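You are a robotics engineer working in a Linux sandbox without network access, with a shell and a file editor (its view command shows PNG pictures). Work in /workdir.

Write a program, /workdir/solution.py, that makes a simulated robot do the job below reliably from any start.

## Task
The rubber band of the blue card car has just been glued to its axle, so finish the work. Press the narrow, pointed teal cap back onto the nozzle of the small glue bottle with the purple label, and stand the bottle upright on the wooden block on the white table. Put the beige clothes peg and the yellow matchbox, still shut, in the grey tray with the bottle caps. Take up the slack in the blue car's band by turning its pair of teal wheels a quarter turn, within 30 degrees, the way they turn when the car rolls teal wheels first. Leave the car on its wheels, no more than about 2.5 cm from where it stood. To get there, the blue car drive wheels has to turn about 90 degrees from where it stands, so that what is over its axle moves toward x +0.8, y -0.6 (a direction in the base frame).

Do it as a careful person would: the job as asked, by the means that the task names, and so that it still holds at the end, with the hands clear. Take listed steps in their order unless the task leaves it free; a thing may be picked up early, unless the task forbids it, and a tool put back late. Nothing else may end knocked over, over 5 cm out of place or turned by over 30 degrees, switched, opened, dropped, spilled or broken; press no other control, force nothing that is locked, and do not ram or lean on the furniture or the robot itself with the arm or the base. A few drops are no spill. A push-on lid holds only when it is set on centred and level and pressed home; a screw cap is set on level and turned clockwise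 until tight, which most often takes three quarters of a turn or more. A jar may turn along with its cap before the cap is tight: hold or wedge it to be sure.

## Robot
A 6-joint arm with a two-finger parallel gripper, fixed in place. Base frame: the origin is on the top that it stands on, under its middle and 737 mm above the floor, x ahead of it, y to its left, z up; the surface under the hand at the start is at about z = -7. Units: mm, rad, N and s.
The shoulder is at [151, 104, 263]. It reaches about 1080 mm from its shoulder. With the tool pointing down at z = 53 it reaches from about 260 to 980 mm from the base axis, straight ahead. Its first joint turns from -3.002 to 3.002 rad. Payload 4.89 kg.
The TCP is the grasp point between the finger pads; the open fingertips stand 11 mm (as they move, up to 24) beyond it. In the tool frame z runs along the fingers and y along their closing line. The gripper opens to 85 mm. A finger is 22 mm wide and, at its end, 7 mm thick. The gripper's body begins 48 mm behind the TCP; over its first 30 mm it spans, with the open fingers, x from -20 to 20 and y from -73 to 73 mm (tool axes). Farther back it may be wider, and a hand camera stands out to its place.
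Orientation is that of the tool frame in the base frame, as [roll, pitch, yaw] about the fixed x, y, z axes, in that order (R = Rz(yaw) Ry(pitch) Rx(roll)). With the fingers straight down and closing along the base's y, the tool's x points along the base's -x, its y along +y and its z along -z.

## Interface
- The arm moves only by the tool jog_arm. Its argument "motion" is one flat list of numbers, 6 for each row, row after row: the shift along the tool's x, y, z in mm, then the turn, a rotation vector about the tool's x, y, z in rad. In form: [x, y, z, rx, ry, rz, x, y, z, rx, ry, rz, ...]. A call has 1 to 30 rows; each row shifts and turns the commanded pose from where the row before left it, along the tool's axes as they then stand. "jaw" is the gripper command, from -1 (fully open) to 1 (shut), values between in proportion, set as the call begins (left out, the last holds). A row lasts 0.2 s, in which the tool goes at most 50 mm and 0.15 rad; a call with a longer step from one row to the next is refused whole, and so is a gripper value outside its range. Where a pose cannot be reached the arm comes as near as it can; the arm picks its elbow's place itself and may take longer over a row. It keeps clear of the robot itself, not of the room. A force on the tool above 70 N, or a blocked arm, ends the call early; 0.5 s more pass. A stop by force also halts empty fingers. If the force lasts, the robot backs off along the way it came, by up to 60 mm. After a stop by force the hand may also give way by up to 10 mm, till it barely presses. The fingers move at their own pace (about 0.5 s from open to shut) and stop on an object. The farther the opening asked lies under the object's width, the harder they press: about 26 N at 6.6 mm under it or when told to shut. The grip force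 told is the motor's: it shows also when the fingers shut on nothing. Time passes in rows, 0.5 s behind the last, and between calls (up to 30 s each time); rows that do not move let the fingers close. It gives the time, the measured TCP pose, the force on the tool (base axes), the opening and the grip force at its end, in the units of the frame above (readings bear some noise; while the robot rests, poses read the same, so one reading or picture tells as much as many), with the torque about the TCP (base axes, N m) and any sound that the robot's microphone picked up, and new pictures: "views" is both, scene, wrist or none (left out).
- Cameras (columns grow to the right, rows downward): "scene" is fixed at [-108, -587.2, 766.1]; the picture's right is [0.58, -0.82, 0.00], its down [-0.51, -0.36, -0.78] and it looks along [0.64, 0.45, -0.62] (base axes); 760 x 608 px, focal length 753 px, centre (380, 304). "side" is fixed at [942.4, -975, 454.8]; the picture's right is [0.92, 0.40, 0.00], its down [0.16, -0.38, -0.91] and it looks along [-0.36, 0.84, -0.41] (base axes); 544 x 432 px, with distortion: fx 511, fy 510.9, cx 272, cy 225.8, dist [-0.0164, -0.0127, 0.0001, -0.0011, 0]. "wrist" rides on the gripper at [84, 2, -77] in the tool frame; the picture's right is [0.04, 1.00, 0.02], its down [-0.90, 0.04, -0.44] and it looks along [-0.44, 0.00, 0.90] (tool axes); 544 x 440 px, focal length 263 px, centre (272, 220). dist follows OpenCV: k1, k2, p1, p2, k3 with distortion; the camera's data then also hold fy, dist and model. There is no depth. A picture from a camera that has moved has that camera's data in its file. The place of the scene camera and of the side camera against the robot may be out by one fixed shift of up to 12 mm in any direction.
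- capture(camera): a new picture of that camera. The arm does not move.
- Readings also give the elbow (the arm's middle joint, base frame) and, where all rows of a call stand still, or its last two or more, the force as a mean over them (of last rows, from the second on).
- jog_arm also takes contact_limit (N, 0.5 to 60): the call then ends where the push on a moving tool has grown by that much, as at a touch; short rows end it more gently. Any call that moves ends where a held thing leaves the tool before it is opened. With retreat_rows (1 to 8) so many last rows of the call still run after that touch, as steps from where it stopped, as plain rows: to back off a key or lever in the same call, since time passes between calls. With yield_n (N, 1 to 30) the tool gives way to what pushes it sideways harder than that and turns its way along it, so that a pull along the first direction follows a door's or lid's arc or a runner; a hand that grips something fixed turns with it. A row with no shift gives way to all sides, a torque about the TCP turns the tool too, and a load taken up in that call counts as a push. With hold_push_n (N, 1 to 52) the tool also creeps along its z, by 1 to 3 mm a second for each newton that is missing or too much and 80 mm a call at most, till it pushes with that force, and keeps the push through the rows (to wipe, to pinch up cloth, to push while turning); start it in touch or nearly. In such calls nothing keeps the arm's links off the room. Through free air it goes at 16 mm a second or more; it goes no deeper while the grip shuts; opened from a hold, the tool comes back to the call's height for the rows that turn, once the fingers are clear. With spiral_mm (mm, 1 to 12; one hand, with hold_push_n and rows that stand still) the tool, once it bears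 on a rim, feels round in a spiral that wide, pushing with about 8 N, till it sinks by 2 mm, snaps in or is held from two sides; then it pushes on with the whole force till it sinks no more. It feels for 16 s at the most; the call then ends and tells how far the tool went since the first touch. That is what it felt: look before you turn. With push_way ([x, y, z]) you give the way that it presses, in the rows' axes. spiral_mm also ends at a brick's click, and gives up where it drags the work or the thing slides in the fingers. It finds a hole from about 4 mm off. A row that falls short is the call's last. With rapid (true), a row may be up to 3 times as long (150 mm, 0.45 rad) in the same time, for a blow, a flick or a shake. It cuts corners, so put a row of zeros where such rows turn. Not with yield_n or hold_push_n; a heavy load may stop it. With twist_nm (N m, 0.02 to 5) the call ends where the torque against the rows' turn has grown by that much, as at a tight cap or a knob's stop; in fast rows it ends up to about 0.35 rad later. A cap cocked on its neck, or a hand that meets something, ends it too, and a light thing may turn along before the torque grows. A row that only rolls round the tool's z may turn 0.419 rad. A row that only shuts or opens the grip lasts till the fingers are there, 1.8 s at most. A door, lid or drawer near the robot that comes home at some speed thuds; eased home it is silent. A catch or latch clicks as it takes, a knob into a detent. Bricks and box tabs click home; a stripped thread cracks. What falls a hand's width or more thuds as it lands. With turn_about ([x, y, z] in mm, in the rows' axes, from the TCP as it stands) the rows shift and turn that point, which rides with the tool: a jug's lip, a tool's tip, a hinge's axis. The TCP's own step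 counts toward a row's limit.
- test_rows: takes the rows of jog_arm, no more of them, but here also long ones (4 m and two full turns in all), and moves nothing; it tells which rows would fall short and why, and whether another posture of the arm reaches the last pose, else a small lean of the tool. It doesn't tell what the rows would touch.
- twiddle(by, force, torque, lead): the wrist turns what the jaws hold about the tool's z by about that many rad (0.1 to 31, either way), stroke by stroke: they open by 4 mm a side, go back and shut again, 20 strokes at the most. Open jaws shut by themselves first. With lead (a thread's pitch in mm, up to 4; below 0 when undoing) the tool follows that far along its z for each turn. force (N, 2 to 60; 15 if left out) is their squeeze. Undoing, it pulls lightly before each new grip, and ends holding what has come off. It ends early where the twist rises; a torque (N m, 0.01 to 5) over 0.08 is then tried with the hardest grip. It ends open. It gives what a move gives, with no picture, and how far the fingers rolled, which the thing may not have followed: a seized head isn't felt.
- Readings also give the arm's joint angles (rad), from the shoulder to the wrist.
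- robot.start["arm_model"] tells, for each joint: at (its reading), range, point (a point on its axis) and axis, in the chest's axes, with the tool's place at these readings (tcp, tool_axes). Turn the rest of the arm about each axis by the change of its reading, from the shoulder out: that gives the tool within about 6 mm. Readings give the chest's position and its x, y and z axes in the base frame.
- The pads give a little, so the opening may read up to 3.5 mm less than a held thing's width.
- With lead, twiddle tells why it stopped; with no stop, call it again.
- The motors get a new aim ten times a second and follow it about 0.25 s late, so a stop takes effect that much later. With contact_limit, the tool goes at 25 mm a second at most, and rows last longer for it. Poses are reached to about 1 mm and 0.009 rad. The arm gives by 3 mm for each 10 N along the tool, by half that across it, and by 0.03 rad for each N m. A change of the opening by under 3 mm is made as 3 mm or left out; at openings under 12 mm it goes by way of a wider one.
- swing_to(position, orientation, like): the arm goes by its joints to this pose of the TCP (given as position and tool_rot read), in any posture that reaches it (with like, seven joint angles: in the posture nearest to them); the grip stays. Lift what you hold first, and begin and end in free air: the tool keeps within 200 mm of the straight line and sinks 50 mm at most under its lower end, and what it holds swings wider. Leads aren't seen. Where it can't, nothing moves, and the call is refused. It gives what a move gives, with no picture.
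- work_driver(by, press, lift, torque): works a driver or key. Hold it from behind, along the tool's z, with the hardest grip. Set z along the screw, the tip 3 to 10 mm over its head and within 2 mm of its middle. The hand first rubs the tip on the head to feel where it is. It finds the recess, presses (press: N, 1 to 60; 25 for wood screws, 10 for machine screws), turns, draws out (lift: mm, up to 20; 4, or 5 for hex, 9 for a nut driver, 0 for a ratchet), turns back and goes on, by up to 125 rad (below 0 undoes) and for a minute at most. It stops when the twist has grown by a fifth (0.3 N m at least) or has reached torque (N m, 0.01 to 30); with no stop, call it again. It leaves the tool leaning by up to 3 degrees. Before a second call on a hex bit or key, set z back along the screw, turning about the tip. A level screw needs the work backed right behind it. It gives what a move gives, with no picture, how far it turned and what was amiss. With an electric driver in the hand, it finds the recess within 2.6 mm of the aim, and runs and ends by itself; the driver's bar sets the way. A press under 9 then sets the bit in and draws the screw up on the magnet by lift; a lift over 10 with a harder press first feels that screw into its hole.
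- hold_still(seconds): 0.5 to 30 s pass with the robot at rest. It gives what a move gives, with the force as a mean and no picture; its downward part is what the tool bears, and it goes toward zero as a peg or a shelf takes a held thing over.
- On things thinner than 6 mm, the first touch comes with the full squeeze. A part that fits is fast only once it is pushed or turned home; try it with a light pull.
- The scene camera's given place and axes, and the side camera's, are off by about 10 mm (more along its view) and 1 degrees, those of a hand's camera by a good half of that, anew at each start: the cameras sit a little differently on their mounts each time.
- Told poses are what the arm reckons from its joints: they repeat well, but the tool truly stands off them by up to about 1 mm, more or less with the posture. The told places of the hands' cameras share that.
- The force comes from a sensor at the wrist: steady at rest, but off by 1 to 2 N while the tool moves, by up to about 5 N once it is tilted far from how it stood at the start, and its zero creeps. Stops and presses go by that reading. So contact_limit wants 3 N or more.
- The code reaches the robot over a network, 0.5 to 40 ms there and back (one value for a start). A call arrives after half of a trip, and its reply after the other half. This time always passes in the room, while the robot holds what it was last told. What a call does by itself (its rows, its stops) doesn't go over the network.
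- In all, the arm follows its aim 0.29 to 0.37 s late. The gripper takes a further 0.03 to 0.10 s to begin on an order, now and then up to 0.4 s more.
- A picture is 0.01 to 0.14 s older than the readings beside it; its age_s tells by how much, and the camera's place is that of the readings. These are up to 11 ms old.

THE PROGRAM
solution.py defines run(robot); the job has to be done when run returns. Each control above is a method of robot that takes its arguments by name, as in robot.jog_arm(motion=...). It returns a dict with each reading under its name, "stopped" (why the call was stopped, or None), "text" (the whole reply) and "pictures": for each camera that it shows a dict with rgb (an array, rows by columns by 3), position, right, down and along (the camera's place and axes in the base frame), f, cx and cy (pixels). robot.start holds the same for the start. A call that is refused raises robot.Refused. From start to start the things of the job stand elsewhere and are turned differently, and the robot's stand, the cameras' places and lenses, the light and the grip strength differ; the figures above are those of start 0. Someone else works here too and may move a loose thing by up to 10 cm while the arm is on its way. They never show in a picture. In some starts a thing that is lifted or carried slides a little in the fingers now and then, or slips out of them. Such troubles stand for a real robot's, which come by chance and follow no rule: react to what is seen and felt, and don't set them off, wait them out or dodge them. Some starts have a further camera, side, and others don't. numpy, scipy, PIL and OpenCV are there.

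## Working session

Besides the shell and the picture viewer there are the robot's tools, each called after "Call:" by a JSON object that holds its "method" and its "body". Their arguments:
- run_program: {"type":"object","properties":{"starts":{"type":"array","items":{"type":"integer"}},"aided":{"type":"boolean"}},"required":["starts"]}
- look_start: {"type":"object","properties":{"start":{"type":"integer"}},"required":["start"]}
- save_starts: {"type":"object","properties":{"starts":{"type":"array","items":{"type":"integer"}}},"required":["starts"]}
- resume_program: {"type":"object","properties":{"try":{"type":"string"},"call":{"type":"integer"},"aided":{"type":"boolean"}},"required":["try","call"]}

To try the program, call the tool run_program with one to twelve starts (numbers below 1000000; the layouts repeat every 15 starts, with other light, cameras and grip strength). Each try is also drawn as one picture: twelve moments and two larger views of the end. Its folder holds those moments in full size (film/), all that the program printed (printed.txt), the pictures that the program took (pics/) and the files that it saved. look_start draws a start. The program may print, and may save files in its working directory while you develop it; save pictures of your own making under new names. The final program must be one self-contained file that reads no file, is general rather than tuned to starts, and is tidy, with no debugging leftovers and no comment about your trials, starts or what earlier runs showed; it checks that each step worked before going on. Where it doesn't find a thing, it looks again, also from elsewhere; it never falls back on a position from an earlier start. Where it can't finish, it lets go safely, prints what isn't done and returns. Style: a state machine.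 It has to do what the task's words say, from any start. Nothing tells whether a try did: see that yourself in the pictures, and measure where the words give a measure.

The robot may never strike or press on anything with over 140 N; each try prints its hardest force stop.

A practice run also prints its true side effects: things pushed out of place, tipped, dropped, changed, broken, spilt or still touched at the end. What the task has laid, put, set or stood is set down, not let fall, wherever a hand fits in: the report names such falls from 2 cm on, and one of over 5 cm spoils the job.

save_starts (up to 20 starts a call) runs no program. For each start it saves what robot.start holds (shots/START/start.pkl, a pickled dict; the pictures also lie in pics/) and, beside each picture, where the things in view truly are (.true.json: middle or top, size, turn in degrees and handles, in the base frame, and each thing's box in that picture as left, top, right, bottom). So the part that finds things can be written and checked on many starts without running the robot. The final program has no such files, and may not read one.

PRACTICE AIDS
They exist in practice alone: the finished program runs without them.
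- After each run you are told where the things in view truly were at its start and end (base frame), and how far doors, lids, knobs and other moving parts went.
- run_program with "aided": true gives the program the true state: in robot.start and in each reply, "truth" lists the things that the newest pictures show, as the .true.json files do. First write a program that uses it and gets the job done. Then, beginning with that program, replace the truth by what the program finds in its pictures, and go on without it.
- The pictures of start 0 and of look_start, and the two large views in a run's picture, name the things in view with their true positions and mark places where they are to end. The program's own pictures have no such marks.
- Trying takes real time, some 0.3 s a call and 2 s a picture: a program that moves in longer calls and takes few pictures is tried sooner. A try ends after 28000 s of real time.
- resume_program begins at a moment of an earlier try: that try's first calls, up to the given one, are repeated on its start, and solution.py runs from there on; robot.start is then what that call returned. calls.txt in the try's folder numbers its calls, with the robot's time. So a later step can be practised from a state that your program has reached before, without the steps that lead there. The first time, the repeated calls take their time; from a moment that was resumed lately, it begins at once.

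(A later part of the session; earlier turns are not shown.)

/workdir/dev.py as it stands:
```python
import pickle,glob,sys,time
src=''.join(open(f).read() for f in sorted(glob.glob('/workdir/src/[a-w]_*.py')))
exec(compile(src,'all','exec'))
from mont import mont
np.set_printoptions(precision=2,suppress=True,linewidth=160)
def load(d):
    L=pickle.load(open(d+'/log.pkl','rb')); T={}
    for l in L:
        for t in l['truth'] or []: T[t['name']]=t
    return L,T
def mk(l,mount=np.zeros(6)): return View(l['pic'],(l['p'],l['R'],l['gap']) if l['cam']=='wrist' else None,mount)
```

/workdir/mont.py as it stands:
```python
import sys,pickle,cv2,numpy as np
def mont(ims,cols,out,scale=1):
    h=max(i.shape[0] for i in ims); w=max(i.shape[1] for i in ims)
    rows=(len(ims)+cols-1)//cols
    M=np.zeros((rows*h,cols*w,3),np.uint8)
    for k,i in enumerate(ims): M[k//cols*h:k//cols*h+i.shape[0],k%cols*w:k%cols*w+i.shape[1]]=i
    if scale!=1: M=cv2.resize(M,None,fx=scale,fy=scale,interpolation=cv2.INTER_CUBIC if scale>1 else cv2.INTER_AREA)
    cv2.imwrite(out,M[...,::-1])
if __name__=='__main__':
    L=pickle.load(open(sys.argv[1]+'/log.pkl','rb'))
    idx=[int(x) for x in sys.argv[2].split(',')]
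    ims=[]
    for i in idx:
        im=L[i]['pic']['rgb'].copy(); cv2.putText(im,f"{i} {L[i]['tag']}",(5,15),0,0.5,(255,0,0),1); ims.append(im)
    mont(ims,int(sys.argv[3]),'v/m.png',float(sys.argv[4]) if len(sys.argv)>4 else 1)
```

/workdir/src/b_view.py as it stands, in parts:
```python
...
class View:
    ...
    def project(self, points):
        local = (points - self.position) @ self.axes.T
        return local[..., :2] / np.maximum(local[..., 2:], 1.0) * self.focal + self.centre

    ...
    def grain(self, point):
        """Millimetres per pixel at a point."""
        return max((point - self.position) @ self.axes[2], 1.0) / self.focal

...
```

```bash
cd /workdir && cat > t_carpic.py <<'E'
from dev import *
ims=[]
for d in ('runs/016_start39','runs/013_start43'):
    L,T=load(d); m=np.load(d+'/mount.npy')
    idx=[i for i,l in enumerate(L) if l['tag'].endswith('car')]
    for i in (idx[0],idx[2],idx[3]):
        v=mk(L[i],m); p=np.array(T['blue car drive wheels']['centre'],float)*.6+.4*np.array(T['blue car front wheels']['centre']); c=v.project(p); k=v.grain(p)*2.9
        im=cv2.warpAffine(np.clip(v.balanced*200,0,255).astype(np.uint8),np.array([[k,0,220-k*c[0]],[0,k,200-k*c[1]]]),(440,400),flags=cv2.INTER_CUBIC); ims.append(im)
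mont(ims,3,'v/t.png')
E
python3 t_carpic.py
```

```text
(no output)
```

View /workdir/v/t.png

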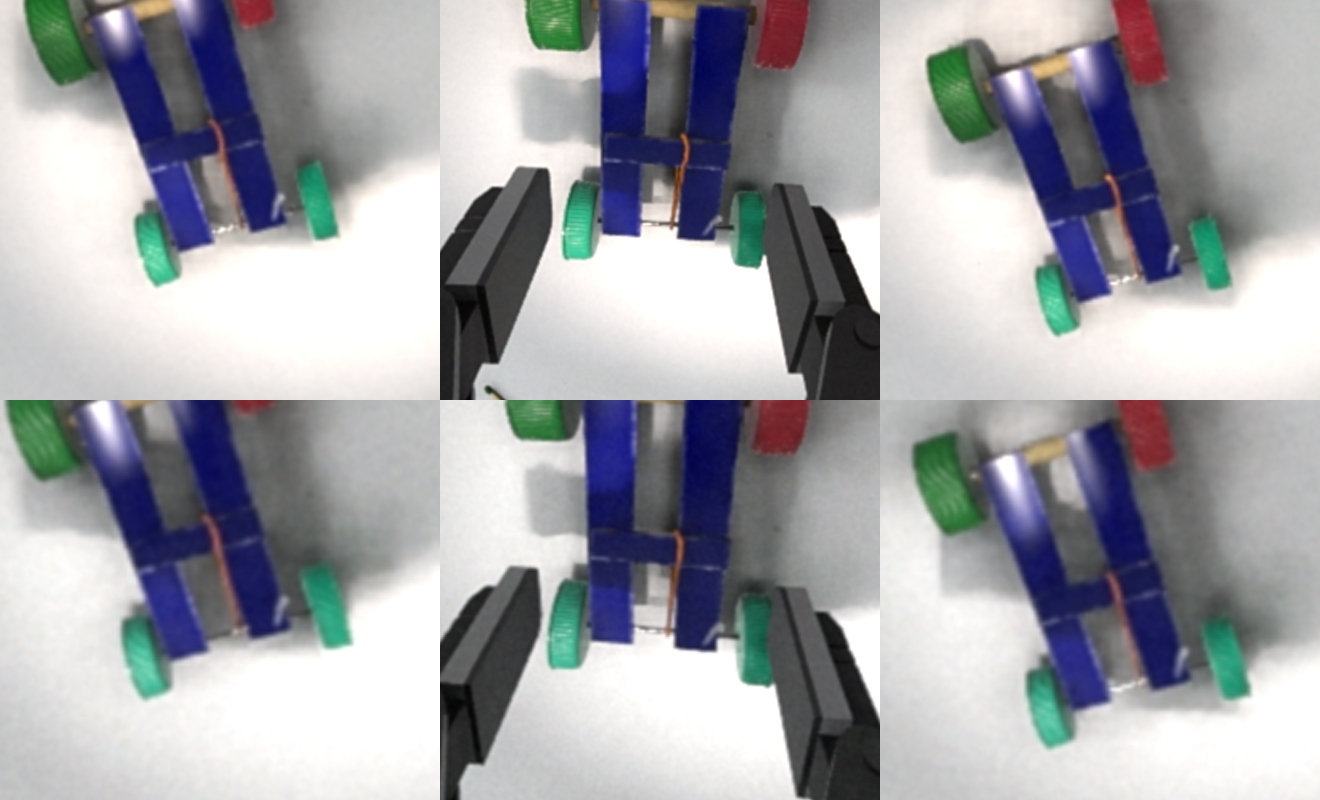

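```bash
cd /workdir && wc -l src/*.py && cat build.sh && cat src/a_arm.py
```

```text
  225 src/a_arm.py
  199 src/b_view.py
  112 src/c_fit.py
  315 src/d_things.py
  119 src/e_room.py
  348 src/f_worker.py
  302 src/g_job.py
   63 src/x_debug.py
 1683 total
#!/bin/sh
# build.sh [final]
cd /workdir
cat src/[a-w]_*.py > solution.py
[ "$1" = final ] || cat src/x_debug.py >> solution.py
python3 -c "import ast;ast.parse(open('solution.py').read())" && wc -l solution.py
"""Finish the rubber band car: cap the glue bottle, tidy up and wind the drive wheels.

Units are mm, rad and N, in the robot's base frame.
"""
from collections import Counter
from dataclasses import dataclass, replace
from enum import Enum
from functools import cached_property
from itertools import product

import cv2
import numpy as np
from scipy import ndimage
from scipy.optimize import least_squares
from scipy.spatial.transform import Rotation

UP = np.array([0.0, 0.0, 1.0])
FULL_GAP = 85.0
FINGER_WIDTH = 22.0
FINGER_THICKNESS = 7.0


class Setback(Exception):
    """A step did not work out and has to be tried afresh."""


# ---------------------------------------------------------------- geometry

def wrap(angle, period=2 * np.pi):
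    return (angle + period / 2) % period - period / 2


def heading(yaw):
    return np.array([np.cos(yaw), np.sin(yaw), 0.0])


def bearing(vector):
    return float(np.arctan2(vector[1], vector[0]))


def at(place, z):
    return np.array([place[0], place[1], z], float)


def apart(a, b):
    """Horizontal distance between two places."""
    return float(np.hypot(a[0] - b[0], a[1] - b[1]))


def turned(yaw, pitch=0.0):
    """Rotation that raises the x axis by pitch and then turns it to yaw."""
    cy, sy, cp, sp = np.cos(yaw), np.sin(yaw), np.cos(pitch), np.sin(pitch)
    return np.array([[cy * cp, -sy, -cy * sp], [sy * cp, cy, -sy * sp], [sp, 0.0, cp]])


def tip_length(gap):
    """How far the fingertips stand beyond the TCP at this opening."""
    return float(np.interp(gap, [0, 20, 40, 55, 70, 85], [24.3, 24.0, 22.3, 19.8, 16.2, 11.0]))


@dataclass(frozen=True)
class Pose:
    """A tool pose with a level closing line.

    The hand camera looks towards yaw, and a positive pitch points the fingers that way too.
    """
    point: np.ndarray
    yaw: float
    pitch: float = 0.0

    @property
    def axes(self):
        return turned(self.yaw, self.pitch) * [-1.0, 1.0, -1.0]

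    def shifted(self, shift):
        return replace(self, point=self.point + shift)

    def at_height(self, z):
        return replace(self, point=at(self.point, z))

    def apply(self, points):
        """Tool-frame points in the base frame."""
        return points @ self.axes.T + self.point

    def by_point(self, point):
        """The pose that has this tool-frame point where this one has the TCP."""
        return self.shifted(-self.axes @ point)

    @staticmethod
    def of_tips(place, lowest, gap, yaw, pitch=0.0):
        """The pose with the fingertips over place and their lowest corner at that height."""
        tips = at(place, lowest + FINGER_WIDTH / 2 * abs(np.sin(pitch)))
        return Pose(tips + turned(yaw, pitch)[:, 2] * tip_length(gap), yaw, pitch)


# ---------------------------------------------------------------- the arm

class Arm:
    """Absolute moves, reach and readings on top of the robot's relative jogs."""

    def __init__(self, robot):
        self.robot = robot
        self.reading = robot.start
        self.sounds = []
        model, chest = robot.start["arm_model"], np.array(robot.start["chest position"])
        joints = np.array(model["point"]) + chest
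        across = np.array(model["axis"][1])

        def link(a, b):
            return np.linalg.norm(np.cross(joints[b] - joints[a], across))

        self.pivot = joints[0]
        self.stretch = link(1, 3) + link(3, 4)
        self.wrist_link = apart(joints[5], joints[6])
        self.side_offset = (joints[5] - joints[0]) @ across
        self.hand_length = (np.array(model["tcp"]) + chest - joints[5]) @ model["axis"][6]
        self.roll_range = model["range"][6][1]

    @property
    def point(self):
        return np.array(self.reading["position"], float)

    @property
    def axes(self):
        return Rotation.from_euler("xyz", self.reading["tool_rot"]).as_matrix()

    @property
    def pose(self):
        axes = self.axes
        yaw = bearing(axes[:, 1]) - np.pi / 2
        return Pose(self.point, yaw, float(np.arctan2(axes[:, 2] @ heading(yaw), -axes[2, 2])))

    @property
    def gap(self):
        return self.reading["finger_gap"]

    @property
    def force(self):
        return np.array(self.reading.get("mean force", self.reading["ft_force"]), float)

    def outward(self, place):
        """The yaw of the arm's plane when its wrist is over place."""
        radius = max(apart(place, self.pivot), 2 * abs(self.side_offset))
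        return bearing(place[:2] - self.pivot[:2]) - np.arcsin(self.side_offset / radius)

    def reaches(self, pose, spare=5.0):
        """Whether the arm gets there with its elbow up, clear of its own stand."""
        x, y, z = pose.axes.T
        wrist = pose.point - self.hand_length * z
        plane = self.outward(wrist)
        link = np.cross(z, heading(plane + np.pi / 2))
        link /= np.linalg.norm(link)
        span = wrist - self.wrist_link * link - self.pivot
        ahead = span @ heading(plane)
        roll = np.arctan2(y @ link, -x @ link)
        return (ahead > max(165, 110 + 0.55 * span[2]) and np.hypot(ahead, span[2]) < self.stretch - spare
                and abs(roll) < self.roll_range - 0.12 and self.pivot[2] + span[2] > 150 and -1.7 < plane < 2.3)

    def within_reach(self, pose):
        """The nearest pose on the line through the base that the arm reaches with ease."""
        way = heading(bearing(pose.point - self.pivot))
        for turn, shift in product((0.0, 0.15, -0.15, 0.4, -0.4), sorted(range(-500, 400, 10), key=abs)):
            other = Pose(pose.point + way * shift, pose.yaw + turn, pose.pitch)
            if self.reaches(other, spare=8.0):
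                return other
        raise Setback("a pose is out of reach")

    def jog(self, rows, **options):
        """Run rows, in as many calls as it takes. Tells whether they were stopped."""
        for first in range(0, len(rows), 30):
            motion = [float(value) for row in rows[first:first + 30] for value in row]
            self.reading = self.robot.jog_arm(motion=motion, **options)
            self.sounds += [line for line in self.reading["text"].splitlines() if line.startswith("heard")]
            if self.reading["stopped"]:
                return True
        return False

    def between(self, start, goal, step):
        """Poses along a straight line, with the wrist turning the way that its range allows."""
        planes = [self.outward(pose.point - self.hand_length * pose.axes[:, 2]) for pose in (start, goal)]
        turn = wrap(goal.yaw - planes[1]) - wrap(start.yaw - planes[0]) + wrap(planes[1] - planes[0])
        shift, nod = goal.point - start.point, goal.pitch - start.pitch
        count = int(max(np.linalg.norm(shift) / step, np.hypot(turn, nod) / 0.13)) + 1
        return [Pose(start.point + part * shift, start.yaw + part * turn, start.pitch + part * nod)
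                for part in np.arange(1, count + 1) / count]

    def rows_through(self, poses, step):
        rows, point, axes = [], self.point, self.axes
        for start, goal in zip([self.pose, *poses], poses):
            for pose in self.between(start, goal, step):
                spin = Rotation.from_matrix(axes.T @ pose.axes).as_rotvec()
                spin *= min(1.0, 0.149 / max(np.linalg.norm(spin), 1e-9))
                rows.append([*(axes.T @ (pose.point - point)), *spin])
                point, axes = pose.point, axes @ Rotation.from_rotvec(spin).as_matrix()
        return rows

    def move(self, *poses, step=45.0, gap=None, within=2.0):
        """Go through free air by way of the poses and end that near the last one."""
        options = {} if gap is None else {"jaw": self.jaw(gap)}
        for _ in range(4):
            if self.jog(self.rows_through(poses, step) + [[0.0] * 6], **options):
                raise Setback("a move was stopped: " + str(self.reading["stopped"]))
            poses = poses[-1:]
            miss = np.linalg.norm(poses[0].point - self.point)
            if miss <= within:
                return
        if miss > within + 3.0:
            raise Setback("the arm did not get where it was sent")

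    def feel_to(self, pose, limit=4.0, step=5.0):
        """Go towards pose until something is touched. Tells whether it was."""
        return self.jog(self.rows_through([pose], step), contact_limit=limit)

    def nudge(self, shift, step=2.0):
        """Shift the commanded pose, keeping what push there is, and take a steady force reading."""
        count = int(np.linalg.norm(shift) / step) + 1
        if self.jog([[*(self.axes.T @ shift / count), 0.0, 0.0, 0.0]] * count + [[0.0] * 6] * 3):
            raise Setback("a push was stopped: " + str(self.reading["stopped"]))

    @staticmethod
    def jaw(gap):
        return float(np.clip(1 - 2 * gap / FULL_GAP, -1, 1))

    def set_gap(self, gap):
        self.jog([[0.0] * 6] * 2, jaw=self.jaw(gap))
```

```bash
cd /workdir && cat src/f_worker.py
```

```text
# ---------------------------------------------------------------- skills

ROUND_KINDS = ("cap", "bottle")
WALL_MARGIN = 6.0
CAR_MARGIN = 130.0
CARRY_HEIGHT = 28.0
TIP_HEIGHTS = {"cap": 4.0, "bottle": 14.0, "peg": 2.8, "matchbox": 3.2, "car": 7.7}
RELEASE_SLACK = {"cap": 16.0, "bottle": 22.0, "peg": 9.0, "matchbox": 7.0, "car": 16.0}
# Close looks: turn to either side of the arm, slant from the vertical, distance.
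VANTAGES = {"bottle": (0.8, 0.85, 215), "cap": (0.9, 0.45, 225), "tray": (0.5, 0.35, 270)}
# The first pictures: turn from the arm's plane, camera height, pitch, distance back from the middle.
SURVEY_VIEWS = ((-1.7, 400, -0.15, 0), (-0.4, 400, 0.3, 0), (0.0, 400, -0.1, 0), (1.7, 400, -0.15, 0),
                (1.9, 400, 0.35, 0), (2.7, 300, -0.45, 0), (1.2, 240, -0.1, 100), (0.0, 220, 0.15, 130),
                (-1.2, 270, -0.6, 0), (-2.7, 240, 0.0, 110))


@dataclass(frozen=True)
class Load:
    """A thing in the fingers: its foot and outline in the tool frame, and the pitch that stands it upright."""
    kind: str
    foot: np.ndarray
    points: np.ndarray
    pitch: float
    gap: float

    @staticmethod
    def taken(kind, thing, pose, gap):
        """The closing fingers centre the thing and turn it parallel to themselves."""
        yaw = thing.yaw - wrap(thing.yaw - pose.yaw, np.pi / 2 if kind == "matchbox" else np.pi)
        across = pose.axes[:, 1]
        thing = replace(thing, yaw=yaw, foot=thing.foot + across * (across @ (pose.point - thing.foot)))
        foot, pitch = thing.foot, pose.pitch
        if thing.fallen and kind in ROUND_KINDS:
            foot = foot + thing.size[2] / 2 * UP - thing.size[0] / 2 * heading(yaw)
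            pitch += np.pi / 2 * np.cos(yaw - pose.yaw)
        return Load(kind, (foot - pose.point) @ pose.axes, (thing.hull() - pose.point) @ pose.axes, pitch, gap)

    def pose_for(self, foot, yaw):
        return Pose(foot, yaw, self.pitch).by_point(self.foot)


def grasp_options(kind, thing):
    """Ways to take a thing: how awkward each is, the pose, the opening before and the width gripped."""
    lowest = thing.foot[2] + TIP_HEIGHTS[kind]
    pitches = np.arange(-0.7, 0.71, 0.1)
    if kind in ROUND_KINDS and not thing.fallen:
        for yaw, pitch, slack in product(np.arange(24) * np.pi / 12, pitches, (20, 10)):
            pose = Pose.of_tips(thing.foot, lowest, thing.size[1], yaw, pitch)
            yield 12 * abs(pitch) - slack / 10, pose, thing.size[1] + slack, thing.size[1]
        return
    if kind in ROUND_KINDS:
        lowest = thing.foot[2] + 2.5
        stances = [(0.0, 0.0, pitch) for pitch in (-1.05, -1.15)] + [(np.pi, 0.0, pitch) for pitch in (0.52, 0.42)]
        offsets = (3.0,) if kind == "cap" else (-12.0, -8.0)
    else:
        turns = np.arange(0, 4, 1 if kind == "matchbox" else 2) * np.pi / 2
        skews = {"peg": np.arange(-1.0, 1.01, 0.2), "matchbox": (-0.3, -0.15, 0.0, 0.15, 0.3)}.get(kind, (0.0,))
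        stances = list(product(turns, skews, pitches))
        offsets = {"peg": (5.0, -3.0, 13.0, 21.0, -11.0), "matchbox": (0.0, 9.0, -9.0), "car": (6.0,)}[kind]
    for (turn, skew, pitch), offset, slack in product(stances, offsets, (18, 9)):
        lengthwise = abs(np.sin(turn)) > 0.5
        if lengthwise and offset:
            continue
        width = thing.size[0 if lengthwise else 1]
        pose = Pose.of_tips(thing.foot + offset * heading(thing.yaw), lowest, width, thing.yaw + turn + skew, pitch)
        opening = width / np.cos(skew) + FINGER_WIDTH * abs(np.tan(skew)) + slack
        awkward = 12 * abs(pitch) + 14 * abs(skew) + 6 * lengthwise + abs(offset - offsets[0]) / 5 - slack / 10
        yield awkward, pose, min(opening, FULL_GAP), width


class Worker:
    """Looks for things, takes them and sets them down."""

    def __init__(self, robot):
        self.robot, self.arm = robot, Arm(robot)
        self.mount = np.zeros(6)
        self.camera = (np.array(robot.start["pictures"]["wrist"]["position"]) - self.arm.point) @ self.arm.axes
        self.hub = at(self.arm.point, 0.0)
        self.room = None
        self.load = None
        self.overview = []
        self.close_views = {}
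        self.missed_grasps = []
        self.setbacks = 0

    # Getting about

    def body(self, gap=None):
        """Tool-frame points of the hand and its load."""
        points = hand_points(self.arm.gap if gap is None else gap)
        return points if self.load is None else np.vstack([points, self.load.points])

    def ground(self):
        """The height at which each place of the room can be passed with room to spare."""
        return ndimage.maximum_filter(self.room.heights(self.room.grid, 68.0), 11) + self.room.table + 14

    def rise_over(self, ground, points):
        """How far each set of points has to rise to clear the ground."""
        return (ground[cells(self.room.grid, points)] - points[..., 2]).max(-1)

    def travel(self, goal, gap=None, within=2.0):
        """Go up, across and down: well above everything when empty; low and round the car with a load."""
        arm, room, start = self.arm, self.room, self.arm.pose
        body = self.body(max(arm.gap, gap or 0.0))
        least = room.table + (CARRY_HEIGHT if self.load else 125)
        ground = np.maximum(self.ground(), least)
        margin = min(25.0, room.wall_gap(start.apply(body)), room.wall_gap(goal.apply(body))) - 3

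        def route(*vias):
            legs = zip([start, *vias], [*vias, goal])
            poses = [start] + [pose for leg in legs for pose in arm.between(*leg, 30.0)]
            points = np.array([pose.apply(body) for pose in poses])
            if room.wall_gap(points).min() < margin:
                return np.inf, poses
            lift = self.rise_over(ground, points)
            heights = ndimage.maximum_filter1d(lift + [pose.point[2] for pose in poses], 3)
            heights = np.maximum(ndimage.grey_closing(heights, 5), min(start.point[2], goal.point[2]))
            risk = (np.maximum(points[..., 2].min(1) + lift - least - 15, 0).sum() / 15
                    + sum(max(CAR_MARGIN - apart(pose.point, self.hub), 0) for pose in poses) / 15)
            return len(poses) + risk * bool(self.load), [pose.at_height(z) for pose, z in zip(poses, heights)]

        routes = [route()]
        if routes[0][0] > len(routes[0][1]) + 4:
            halfway = routes[0][1][len(routes[0][1]) // 2]
            for place, like in product(level_grid(halfway.point, 300, 60, 0).reshape(-1, 3), (start, halfway, goal)):
                via = replace(like, point=at(place, halfway.point[2]))
                if arm.reaches(via) and room.holds(place, self.hub):
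                    routes.append(route(via))
            away = -room.wall[0] * 110
            routes.append(route(start.shifted(away), goal.shifted(away)))
        cost, poses = min(routes, key=lambda option: option[0])
        if not np.isfinite(cost):
            raise Setback("the wall is in the way")
        arm.move(*map(arm.within_reach, poses), goal, gap=gap, step=35.0 if self.load else 48.0, within=within)

    # Looking

    def capture(self, camera="wrist"):
        picture = self.robot.capture(camera=camera)["pictures"][camera]
        tool = (self.arm.point, self.arm.axes, self.arm.gap) if camera == "wrist" else None
        view = View(picture, tool, self.mount)
        if tool and self.load:
            view.clear = view.clear & ~morph(view.outline(self.arm.pose.apply(self.load.points)), cv2.MORPH_DILATE, 14)
        return view

    def view_from(self, place, yaw, pitch):
        """A picture with the hand camera high in the air at place."""
        self.arm.move(self.arm.within_reach(Pose(place, yaw, pitch).by_point(self.camera)), gap=FULL_GAP, within=40.0)
        return self.capture()

    def look_at(self, aim, turn, slant, distance):
        """A picture of aim, from as near as may be to that side of the arm, slant and distance."""
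        gap = None if self.load else FULL_GAP
        body, ground = self.body(gap), self.ground()
        changes = product(np.arange(-0.75, 0.76, 0.25), np.arange(-0.2, 0.71, 0.1), (0, 30, 60, 110, 180))
        for swing, lean, back in sorted(changes, key=lambda c: abs(c[0]) + 2.5 * abs(c[1]) + c[2] / 120):
            yaw = self.arm.outward(aim) + turn + swing
            place = aim + (distance + back) * turned(yaw, slant + lean)[:, 2]
            pose = Pose(place, yaw, slant + lean - 0.3).by_point(self.camera)
            points = pose.apply(body)
            if self.arm.reaches(pose) and self.room.wall_gap(points) > 25 and self.rise_over(ground, points) < 0:
                self.travel(pose, gap, within=40.0)
                return self.capture()
        return None

    def leads(self, kind):
        """Places where the thing might be, from ever more pictures."""
        def sighted(views):
            things = [(thing.misfit + view.grain(thing.foot) / 4 + 0.5 * thing.fallen, thing)
                      for view in views for thing in find(kind, [view], self.room.table, worst=2.6)]
            things = [(rank - 0.25 * sum(apart(thing.foot, other.foot) < 40 for _, other in things), thing)
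                      for rank, thing in things
                      if 250 < apart(thing.foot, self.arm.pivot) < 1200 and self.room.wall_gap(thing.foot[None]) > -40]
            return [thing.foot for _, thing in sorted(things, key=lambda entry: entry[0])]

        if kind in self.room.known:
            yield self.room.known[kind].foot
        else:
            yield from sighted(self.overview)
        for centre, height in ((self.arm.point, 340), (self.hub, 400)):
            centre = centre - self.room.wall[0] * max(0.0, 260 - self.room.wall_gap(centre[None]))
            for turn in (0.0, 1.4, 2.7, -1.4, -2.7):
                pose = Pose(at(centre, height), self.arm.outward(centre) + turn, 0.1).by_point(self.camera)
                self.travel(self.arm.within_reach(pose), None if self.load else FULL_GAP)
                yield from sighted([self.capture(), self.capture("scene")])

    def inspect(self, kind, lead):
        """Look at a place from two sides; gives the thing if it is in both pictures."""
        turn, slant, distance = VANTAGES.get(kind, (0.9, 0.3, 235))
        side = np.copysign(turn, wrap(self.arm.pose.yaw - self.arm.outward(self.arm.point)))
        change = 0.35 * np.sin(2.0 * self.setbacks)
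        views = [self.look_at(lead + 10 * UP, way + change, slant, distance) for way in (side, -side)]
        if None in views:
            return None
        tray = self.room.known.get("tray")
        in_tray = kind != "tray" and tray is not None and tray.inset(lead) > 0
        things = find(kind, views, self.room.table + TRAY_FLOOR * in_tray)
        self.room.remove(kind)
        if things:
            self.room.known[kind], self.close_views[kind] = things[0], views
        self.room.update(views, self.room.known.get(kind))
        return self.room.known.get(kind)

    def locate(self, kind):
        """Find the thing and measure it from close by."""
        tried = []
        for lead in self.leads(kind):
            if any(apart(lead, place) < 45 for place in tried):
                continue
            tried.append(lead)
            for _ in range(3):
                thing = self.inspect(kind, lead)
                if thing is None:
                    break
                if apart(thing.foot, lead) < 35:
                    return thing
                lead = thing.foot
        raise Setback(f"the {kind} is nowhere to be seen")

    def confirm_unmoved(self, kind, z):
        """Check that the coloured patches which the thing showed at height z are still there."""
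        thing = self.room.known[kind]
        grid = level_grid(thing.foot, 120, 1.0, z)
        vivid = np.all([view.sample(view.vividness, grid) > 0.22 for view in self.close_views[kind]], 0)
        core = morph(vivid & thing.covers(grid), cv2.MORPH_ERODE, 2)
        view = self.capture()
        marks = core & ~morph(core, cv2.MORPH_ERODE, 3) & (view.sample(view.clear, grid) > 0.5)
        if marks.any() and np.mean(view.sample(view.vividness, grid)[marks] > 0.14) < 0.75:
            raise Setback(f"the {kind} has moved")

    # Handling

    def plan_grasp(self, kind, thing):
        around = Surroundings(self.room, thing.foot, ignore=kind)
        best_cost, best = np.inf, None
        for awkward, pose, opening, width in sorted(grasp_options(kind, thing), key=lambda option: option[0]):
            if awkward > best_cost:
                break
            if not (self.arm.reaches(pose) and self.arm.reaches(pose.shifted(45 * UP))):
                continue
            points = pose.apply(hand_points(opening))
            if self.room.wall_gap(points) < WALL_MARGIN:
                continue
            cost = (awkward + max(0.0, 12 - around.clearance(points)) ** 2 / 10
                    + 3 * (around.clearance(points - 3 * UP, litter=True) < 1)
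                    + 0.3 * abs(wrap(pose.yaw - self.arm.outward(pose.point)))
                    + sum(4 * (apart(pose.point, other.point) < 6 and abs(wrap(pose.yaw - other.yaw)) < 0.3)
                          for other in self.missed_grasps))
            if cost < best_cost:
                best_cost, best = cost, (pose, opening, width)
        if best is None:
            raise Setback(f"the {kind} is out of reach")
        return best

    def grasp(self, kind, thing):
        """Shut the fingers on a thing that has just been located."""
        arm = self.arm
        pose, opening, width = self.plan_grasp(kind, thing)
        above = max(thing.size[2] - TIP_HEIGHTS[kind], 10.0) + 22
        self.travel(arm.within_reach(pose.shifted(above * UP)), opening)
        self.confirm_unmoved(kind, thing.top - (12 if kind in ROUND_KINDS and not thing.fallen else 3))
        arm.move(pose.shifted((above - 10) * UP), within=0.9)
        self.missed_grasps.append(pose)
        if arm.feel_to(pose, limit=5.0) and arm.point[2] > pose.point[2] + 2:
            raise Setback(f"the fingers met something beside the {kind}")
        arm.move(pose, step=5.0, within=1.0)
        for gap in np.arange(opening - 7, width, -7):
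            arm.set_gap(gap)
        arm.set_gap(max(width - 14, 0.0) if width > 28 else 0.0)
        if not width - 6.5 < arm.gap < width + 4.5:
            arm.set_gap(opening)
            raise Setback(f"the fingers did not get the {kind}")
        self.missed_grasps.pop()
        self.load = Load.taken(kind, thing, arm.pose, arm.gap)
        self.room.remove(kind)

    def confirm_held(self):
        if self.arm.gap < self.load.gap - 5:
            raise Setback(f"the {self.load.kind} slipped out of the fingers")

    def touch_down(self, pose, above=12.0, below=5.0):
        """Lower the hand gently until it or its load touches. Gives how far above pose that was."""
        if (self.arm.feel_to(pose.shifted(above * UP))
                or self.arm.feel_to(pose.shifted(-below * UP), limit=3.0, step=1.2)):
            return self.arm.point[2] - pose.point[2]
        return -np.inf

    def release(self):
        """Open a little, note where the load stands and draw the fingers out upwards."""
        arm, load = self.arm, self.load
        points, foot = arm.pose.apply(load.points), arm.pose.apply(load.foot)
        size = np.ptp(points @ turned(arm.pose.yaw), axis=0)
        self.room.known[load.kind] = Thing(foot, arm.pose.yaw, size, 1.0, 0.0)
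        self.load = None
        arm.set_gap(load.gap + RELEASE_SLACK[load.kind])
        self.withdraw(points[:, 2].max() + 40 - arm.point[2])

    def withdraw(self, rise):
        halfway, goal = [self.arm.pose.shifted(part * rise * UP) for part in (0.5, 1.0)]
        straight = [halfway] if self.arm.reaches(halfway, spare=0.0) else []
        self.arm.move(*straight, self.arm.within_reach(goal), step=12.0)

    def set_down(self, foot, yaw, leeway=7.0, onto=None):
        """Carry the load to a place, feel that it rests there and let go."""
        pose = self.load.pose_for(foot, yaw)
        self.travel(pose.shifted(26 * UP))
        self.confirm_held()
        if onto:
            self.confirm_unmoved(*onto)
        self.arm.move(pose.shifted(22 * UP), within=0.9)
        if not -np.inf < self.touch_down(pose) < leeway:
            raise Setback(f"the {self.load.kind} did not come to rest where it should")
        self.confirm_held()
        self.release()

    def set_aside(self):
        """Stand the load on a free part of the table where it is easy to take again."""
        arm, room = self.arm, self.room
        around = Surroundings(room, self.hub, half=520, cell=2.0)
        places = level_grid(self.hub, 400, 16, room.table).reshape(-1, 3)
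        places = np.array([place for place in places if room.holds(place, self.hub) and room.wall_gap(place[None]) > 150
                           and apart(place, self.hub) > CAR_MARGIN
                           and arm.reaches(Pose(place + 60 * UP, arm.outward(place)), spare=60.0)])
        options = []
        for yaw in arm.pose.yaw + np.arange(-5, 7) * np.pi / 6:
            pose = self.load.pose_for(np.zeros(3), yaw)
            points = pose.apply(self.body(self.load.gap + 12)) + places[:, None]
            costs = (np.linalg.norm(places - arm.point, axis=1) / 30 + abs(wrap(yaw - arm.pose.yaw))
                     - np.minimum(around.clearance(points), 45) - np.minimum(around.clearance(points, True), 15))
            options += [(cost, place, yaw) for cost, place in zip(costs, places)]
        for _, place, yaw in sorted(options, key=lambda option: option[0]):
            if arm.reaches(self.load.pose_for(place, yaw), spare=30.0):
                return self.set_down(place, yaw, leeway=22.0)
        raise Setback("there is no free place on the table")

    def let_go(self):
        """After a setback: put down what is held and get clear."""
        arm = self.arm
        if self.load:
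            arm.jog([[0.0] * 6] * 3)
            if arm.gap < self.load.gap - 5:
                self.room.known[self.load.kind] = Thing(at(arm.point, self.room.table), 0.0, np.ones(3), 1.0, 0.0)
                self.load = None
        self.withdraw(25.0 if self.load else max(self.room.table + 130 - arm.point[2], 10.0))
        if self.load:
            self.set_aside()
```

```bash
cd /workdir && cat src/g_job.py
```

```text
# ---------------------------------------------------------------- the job

LONGEST_ROLL = 21.0


class State(Enum):
    SURVEY = "survey the table"
    SEAT_CAP = "set the cap on the nozzle"
    PRESS_CAP = "press the cap home"
    STAND_BOTTLE = "stand the bottle on the block"
    STOW_PEG = "put the peg in the tray"
    STOW_MATCHBOX = "put the matchbox in the tray"
    WIND = "turn the teal wheels"
    DONE = "done"


AFTER_GIVING_UP = {State.SURVEY: State.DONE, State.SEAT_CAP: State.STAND_BOTTLE, State.PRESS_CAP: State.STAND_BOTTLE,
                   State.STAND_BOTTLE: State.STOW_PEG, State.STOW_PEG: State.STOW_MATCHBOX,
                   State.STOW_MATCHBOX: State.WIND, State.WIND: State.DONE}


class Job(Worker):
    """The state machine: each step checks its own result and gives the next state."""

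    ATTEMPTS = 7

    def __init__(self, robot):
        super().__init__(robot)
        self.cap_top = None
        self.car_home = None

    def run(self):
        steps = {State.SURVEY: self.survey, State.SEAT_CAP: self.seat_cap, State.PRESS_CAP: self.press_cap,
                 State.STAND_BOTTLE: self.stand_bottle, State.STOW_PEG: self.stow_peg,
                 State.STOW_MATCHBOX: self.stow_matchbox, State.WIND: self.wind}
        order, state, visits, undone = list(State), State.SURVEY, Counter(), []
        while state is not State.DONE:
            visits[state] += 1
            if visits[state] > self.ATTEMPTS:
                undone += order[order.index(state):order.index(AFTER_GIVING_UP[state])]
                state = AFTER_GIVING_UP[state]
                continue
            try:
                state = steps[state]()
            except Exception as trouble:
                print(f"Could not {state.value}: {trouble}")
                self.setbacks += 1
                self.get_clear()
        self.get_clear()
        print("Not done: " + ", ".join(state.value for state in undone) if undone else "The job is done.")

    def get_clear(self):
        for _ in range(3 if self.room else 0):
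            try:
                return self.let_go()
            except (Setback, self.robot.Refused) as trouble:
                print(f"Could not let go: {trouble}")

    def survey(self):
        """Calibrate the hand camera, feel the table's height and find the wall."""
        arm = self.arm
        fixed = [View(picture) for name, picture in self.robot.start["pictures"].items() if name != "wrist"]
        cars = [car for view in fixed for car in find("car", [view], 0.0, worst=3.0)]
        if cars:
            self.hub = cars[0].foot
        outward = arm.outward(self.hub)
        views = [self.view_from(at(self.hub - back * heading(outward + turn), height), outward + turn, pitch)
                 for turn, height, pitch, back in SURVEY_VIEWS]
        self.mount = calibrate_mount(views, match_marks(views, self.hub, -4.0))
        views = [View(view.picture, view.tool, self.mount) for view in views]
        self.overview = views + fixed
        self.room = Room(self.hub, -4.0)
        self.room.update(views)
        self.room = Room(self.hub, self.feel_table())
        self.room.update(views)
        self.hub = at(next(self.leads("car"), self.hub), self.room.table)
        normal, distance = find_wall(views, next(self.leads("tray"), self.hub))
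        self.room.wall = normal, distance - 20
        tray = self.locate("tray")
        self.room.wall = find_wall(views + self.close_views["tray"], tray.foot)
        return State.SEAT_CAP

    def feel_table(self):
        room = self.room
        free = ndimage.distance_transform_edt(~room.littered) * room.CELL
        merit = np.minimum(free, 80) - np.linalg.norm(room.grid - self.hub, axis=-1) / 2
        places = room.grid.reshape(-1, 3)[np.argsort(-merit, axis=None)]
        poses = (Pose.of_tips(place, room.table, 0.0, self.arm.outward(place)) for place in places)
        pose = next(pose for pose in poses if self.arm.reaches(pose))
        self.travel(pose.shifted(45 * UP), gap=0.0)
        height = self.touch_down(pose, above=20.0, below=22.0)
        if not np.isfinite(height):
            raise Setback("the fingers did not meet the table")
        self.withdraw(60.0)
        return room.table + height

    def upright(self, kind):
        """Locate the cap or the bottle, and stand it up if it has fallen over."""
        thing = self.locate(kind)
        if thing.fallen:
            self.grasp(kind, thing)
            self.set_aside()
            thing = self.locate(kind)
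        if thing.fallen:
            raise Setback(f"the {kind} fell over again")
        return thing

    def seat_cap(self):
        arm = self.arm
        self.locate("block")
        bottle, cap = self.upright("bottle"), self.upright("cap")
        self.grasp("cap", cap)
        if apart(cap.foot, bottle.foot) > bottle.size[0] / 2:
            self.confirm_bottle(bottle)
        elif self.cap_is_fast():
            return State.STAND_BOTTLE
        seat = bottle.foot + CAP_SEAT * bottle.scale * UP
        pose = self.load.pose_for(seat, arm.outward(seat))
        over_nozzle = pose.shifted((bottle.top - seat[2] + 12) * UP)
        self.travel(over_nozzle.shifted(8 * UP))
        arm.move(over_nozzle, within=0.8)
        self.confirm_held()
        arm.sounds.clear()
        height = self.touch_down(pose, above=bottle.top - seat[2] + 8, below=7.0)
        if not -np.inf < height < 12:
            raise Setback("the cap missed the nozzle")
        self.cap_top = seat + (height + cap.size[2]) * UP
        self.release()
        return State.PRESS_CAP

    def confirm_bottle(self, bottle):
        """With the cap in hand, check from beside the bottle that it still stands where it was seen."""
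        arm, yaw, ground = self.arm, self.arm.outward(bottle.foot), self.ground()
        poses = [self.load.pose_for(bottle.foot + turned(yaw) @ [-35, side, CARRY_HEIGHT], yaw) for side in (-65, 65)]
        poses = [pose.shifted(max(self.rise_over(ground, pose.apply(self.body())), 0) * UP) for pose in poses]
        self.travel(arm.within_reach(max(poses, key=lambda pose: pose.point @ self.room.wall[0])))
        self.confirm_held()
        seen = find("bottle", [self.capture()], self.room.table, worst=2.6)
        if not any(apart(other.foot, bottle.foot) < 8 for other in seen):
            raise Setback("the bottle has moved")

    def cap_is_fast(self):
        """Draw the gripped cap off the nozzle; if the bottle comes along, set both down again."""
        pose = self.arm.pose
        before = PURPLE.mask(self.capture())
        self.withdraw(32.0)
        if np.sum(before & PURPLE.mask(self.capture())) <= 0.5 * before.sum():
            return False
        self.touch_down(pose)
        self.release()
        return True

    def press_cap(self):
        """Press on the cap with shut fingers, ever harder, until it is heard to snap."""
        arm = self.arm

        def snapped():
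            return any("snap" in sound or "click" in sound for sound in arm.sounds)

        pose = Pose.of_tips(self.cap_top, self.cap_top[2], 0.0, arm.pose.yaw)
        arm.move(pose.shifted(18 * UP), gap=0.0)
        arm.move(pose.shifted(10 * UP), within=0.8)
        unloaded = arm.force[2]
        if not np.isfinite(self.touch_down(pose, above=8.0, below=14.0)):
            self.withdraw(40.0)
            return State.SEAT_CAP
        pushed = np.zeros(3)
        while not snapped() and arm.force[2] - unloaded < 58 and pushed[2] > -28:
            shift = at(np.clip(0.8 * (pose.point - arm.point), -0.8, 0.8), -1.3)
            arm.nudge(shift)
            pushed += shift
        arm.nudge(-pushed)
        self.withdraw(40.0)
        return State.STAND_BOTTLE if snapped() else State.SEAT_CAP

    def stand_bottle(self):
        self.room.known.pop("cap", None)
        block, bottle = self.locate("block"), self.upright("bottle")
        if block.inset(bottle.foot) > bottle.size[0] / 2 + 2 and bottle.foot[2] > block.top - 10:
            return State.STOW_PEG
        self.grasp("bottle", bottle)
        self.set_down(at(block.foot, block.top), self.arm.outward(block.foot), leeway=16.0, onto=("block", block.top))
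        return State.STAND_BOTTLE

    def look_into_tray(self):
        """Locate the tray, its bottle caps and what has been put in it."""
        room, tray = self.room, self.locate("tray")
        views = self.close_views["tray"]
        stowed = {}
        for kind, colour in (("peg", WOOD), ("matchbox", YELLOW)):
            things = find(kind, views, room.table + TRAY_FLOOR)
            if kind in room.known and room.known[kind].shows(colour, views):
                things.append(room.known[kind])
            for thing in things:
                if tray.inset(thing.corners()).min() > -4:
                    stowed.setdefault(kind, thing)
        room.known.update(stowed)
        room.bottle_caps = [cap for cap in find_bottle_caps(views, tray)
                            if all(thing.inset(cap.foot) < -5 for thing in stowed.values())]
        return tray, stowed

    def spot_in_tray(self, load):
        """The place and yaw with the most room for a load and the fingers, and how much room that is."""
        room, tray = self.room, self.room.known["tray"]
        around, fixed = Surroundings(room, tray.foot), Surroundings(room, tray.foot, ignore="bottle caps")
        places = level_grid(tray.foot, 110, 1.5, room.table + TRAY_FLOOR).reshape(-1, 3)
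        places = places[tray.inset(places) > 20]
        body = np.vstack([hand_points(load.gap + RELEASE_SLACK[load.kind]), load.points])
        options = []
        for yaw in tray.yaw + np.arange(48) * np.pi / 24:
            if self.arm.reaches(load.pose_for(tray.foot, yaw)):
                points = load.pose_for(np.zeros(3), yaw).apply(body) + places[:, None]
                clearance = around.clearance(points)
                merit = (np.minimum(clearance, 10) + 4 * np.minimum(fixed.clearance(points), 2)
                         + 2 * np.minimum(room.wall_gap(points), WALL_MARGIN + 3)
                         - 0.5 * abs(wrap(yaw - bearing(room.wall[0]))))
                options.append((merit.max(), places[merit.argmax()], yaw, clearance[merit.argmax()]))
        if not options:
            raise Setback("the tray is out of reach")
        return max(options, key=lambda option: option[0])[1:]

    def make_room(self):
        """Ease the tray's bottle caps aside until the matchbox fits between them. Gives its berth."""
        for attempt in range(4):
            tray = self.room.known["tray"]
            box = Thing(np.zeros(3), 0.0, MATCHBOX_SIZE * tray.scale, 1.0, 0.0)
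            grip = Pose.of_tips(box.foot, TIP_HEIGHTS["matchbox"], box.size[1], 0.0)
            foot, yaw, clearance = self.spot_in_tray(Load.taken("matchbox", box, grip, box.size[1]))
            berth = replace(box, foot=foot, yaw=yaw)
            if clearance > 3.0 or attempt == 3:
                return berth
            fingers = replace(berth, size=np.array([FINGER_WIDTH, box.size[1] + 28, box.size[2]]))
            for cap in self.room.bottle_caps:
                places = level_grid(cap.foot, 24, 1.0, cap.foot[2]).reshape(-1, 3)
                needed = cap.size[0] / 2 + 6.5
                places = places[np.maximum(berth.inset(places), fingers.inset(places)) < -needed]
                goal = min(places, key=lambda place: apart(place, cap.foot), default=cap.foot)
                if apart(goal, cap.foot) > 1.5:
                    self.push(cap, goal - cap.foot, berth.foot)
            self.withdraw(40.0)
            self.look_into_tray()

    def push(self, cap, shift, start):
        """Shove a bottle cap with the shut fingertips, coming down at start."""
        arm, way = self.arm, shift / np.linalg.norm(shift)
        facing = bearing(self.room.wall[0])
        yaw = facing + np.clip(wrap(bearing(way) - facing, np.pi / 2), -0.6, 0.6)
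        reach = np.abs(way @ turned(yaw)) @ [FINGER_WIDTH / 2, FINGER_THICKNESS + 1, 0]
        touch = cap.foot - (cap.size[0] / 2 + reach) * way
        for pitch in (0.0, 0.1, 0.2, 0.3, 0.4):
            poses = [Pose.of_tips(place, cap.foot[2] + 3, 0.0, yaw, pitch) for place in (start, touch, touch + shift)]
            if min(self.room.wall_gap(pose.apply(hand_points(0.0))) for pose in poses) > WALL_MARGIN:
                self.travel(poses[0].shifted(25 * UP), gap=0.0)
                if not any(arm.feel_to(pose, step=4.0) for pose in poses):
                    arm.move(poses[1], step=10.0)
                self.withdraw(25.0)
                return

    def stow(self, kind):
        """Put the thing in the tray. Tells whether it was seen to lie there already."""
        tray, stowed = self.look_into_tray()
        if kind in stowed and stowed[kind].foot[2] < self.room.table + TRAY_FLOOR + 7:
            return True
        berth = None if "matchbox" in stowed else self.make_room()
        self.grasp(kind, self.locate(kind))
        if abs(self.load.pitch) > 0.25 or self.load.gap > 46:
            self.set_aside()
            self.grasp(kind, self.locate(kind))
        if kind == "peg" and berth:
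            self.room.bottle_caps.append(berth)
        foot, yaw, _ = self.spot_in_tray(self.load)
        self.set_down(foot, yaw, onto=("tray", foot[2] + 0.8 * BOTTLE_CAP_SIZE[2]))
        return False

    def stow_peg(self):
        return State.STOW_MATCHBOX if self.stow("peg") else State.STOW_PEG

    def stow_matchbox(self):
        return State.WIND if self.stow("matchbox") else State.STOW_MATCHBOX

    def wind(self):
        """Roll the car on the table, teal wheels first, until it is seen to have gone far enough."""
        arm, car = self.arm, self.locate("car")
        if self.car_home is None:
            self.car_home = car.foot
        forward = heading(car.yaw)
        remaining = min(np.pi / 2 * WHEEL_RADIUS * car.scale, LONGEST_ROLL) - (car.foot - self.car_home) @ forward
        if abs(remaining) < 2.0:
            return State.DONE
        self.grasp("car", car)
        unloaded = arm.force[2]
        for _ in range(3):
            arm.nudge(np.clip(0.25 * (arm.force[2] - unloaded - 4.5), -1.5, 1.5) * UP)
        arm.nudge(remaining * forward, step=1.5)
        self.release()
        return State.WIND


def run(robot):
    Job(robot).run()
```

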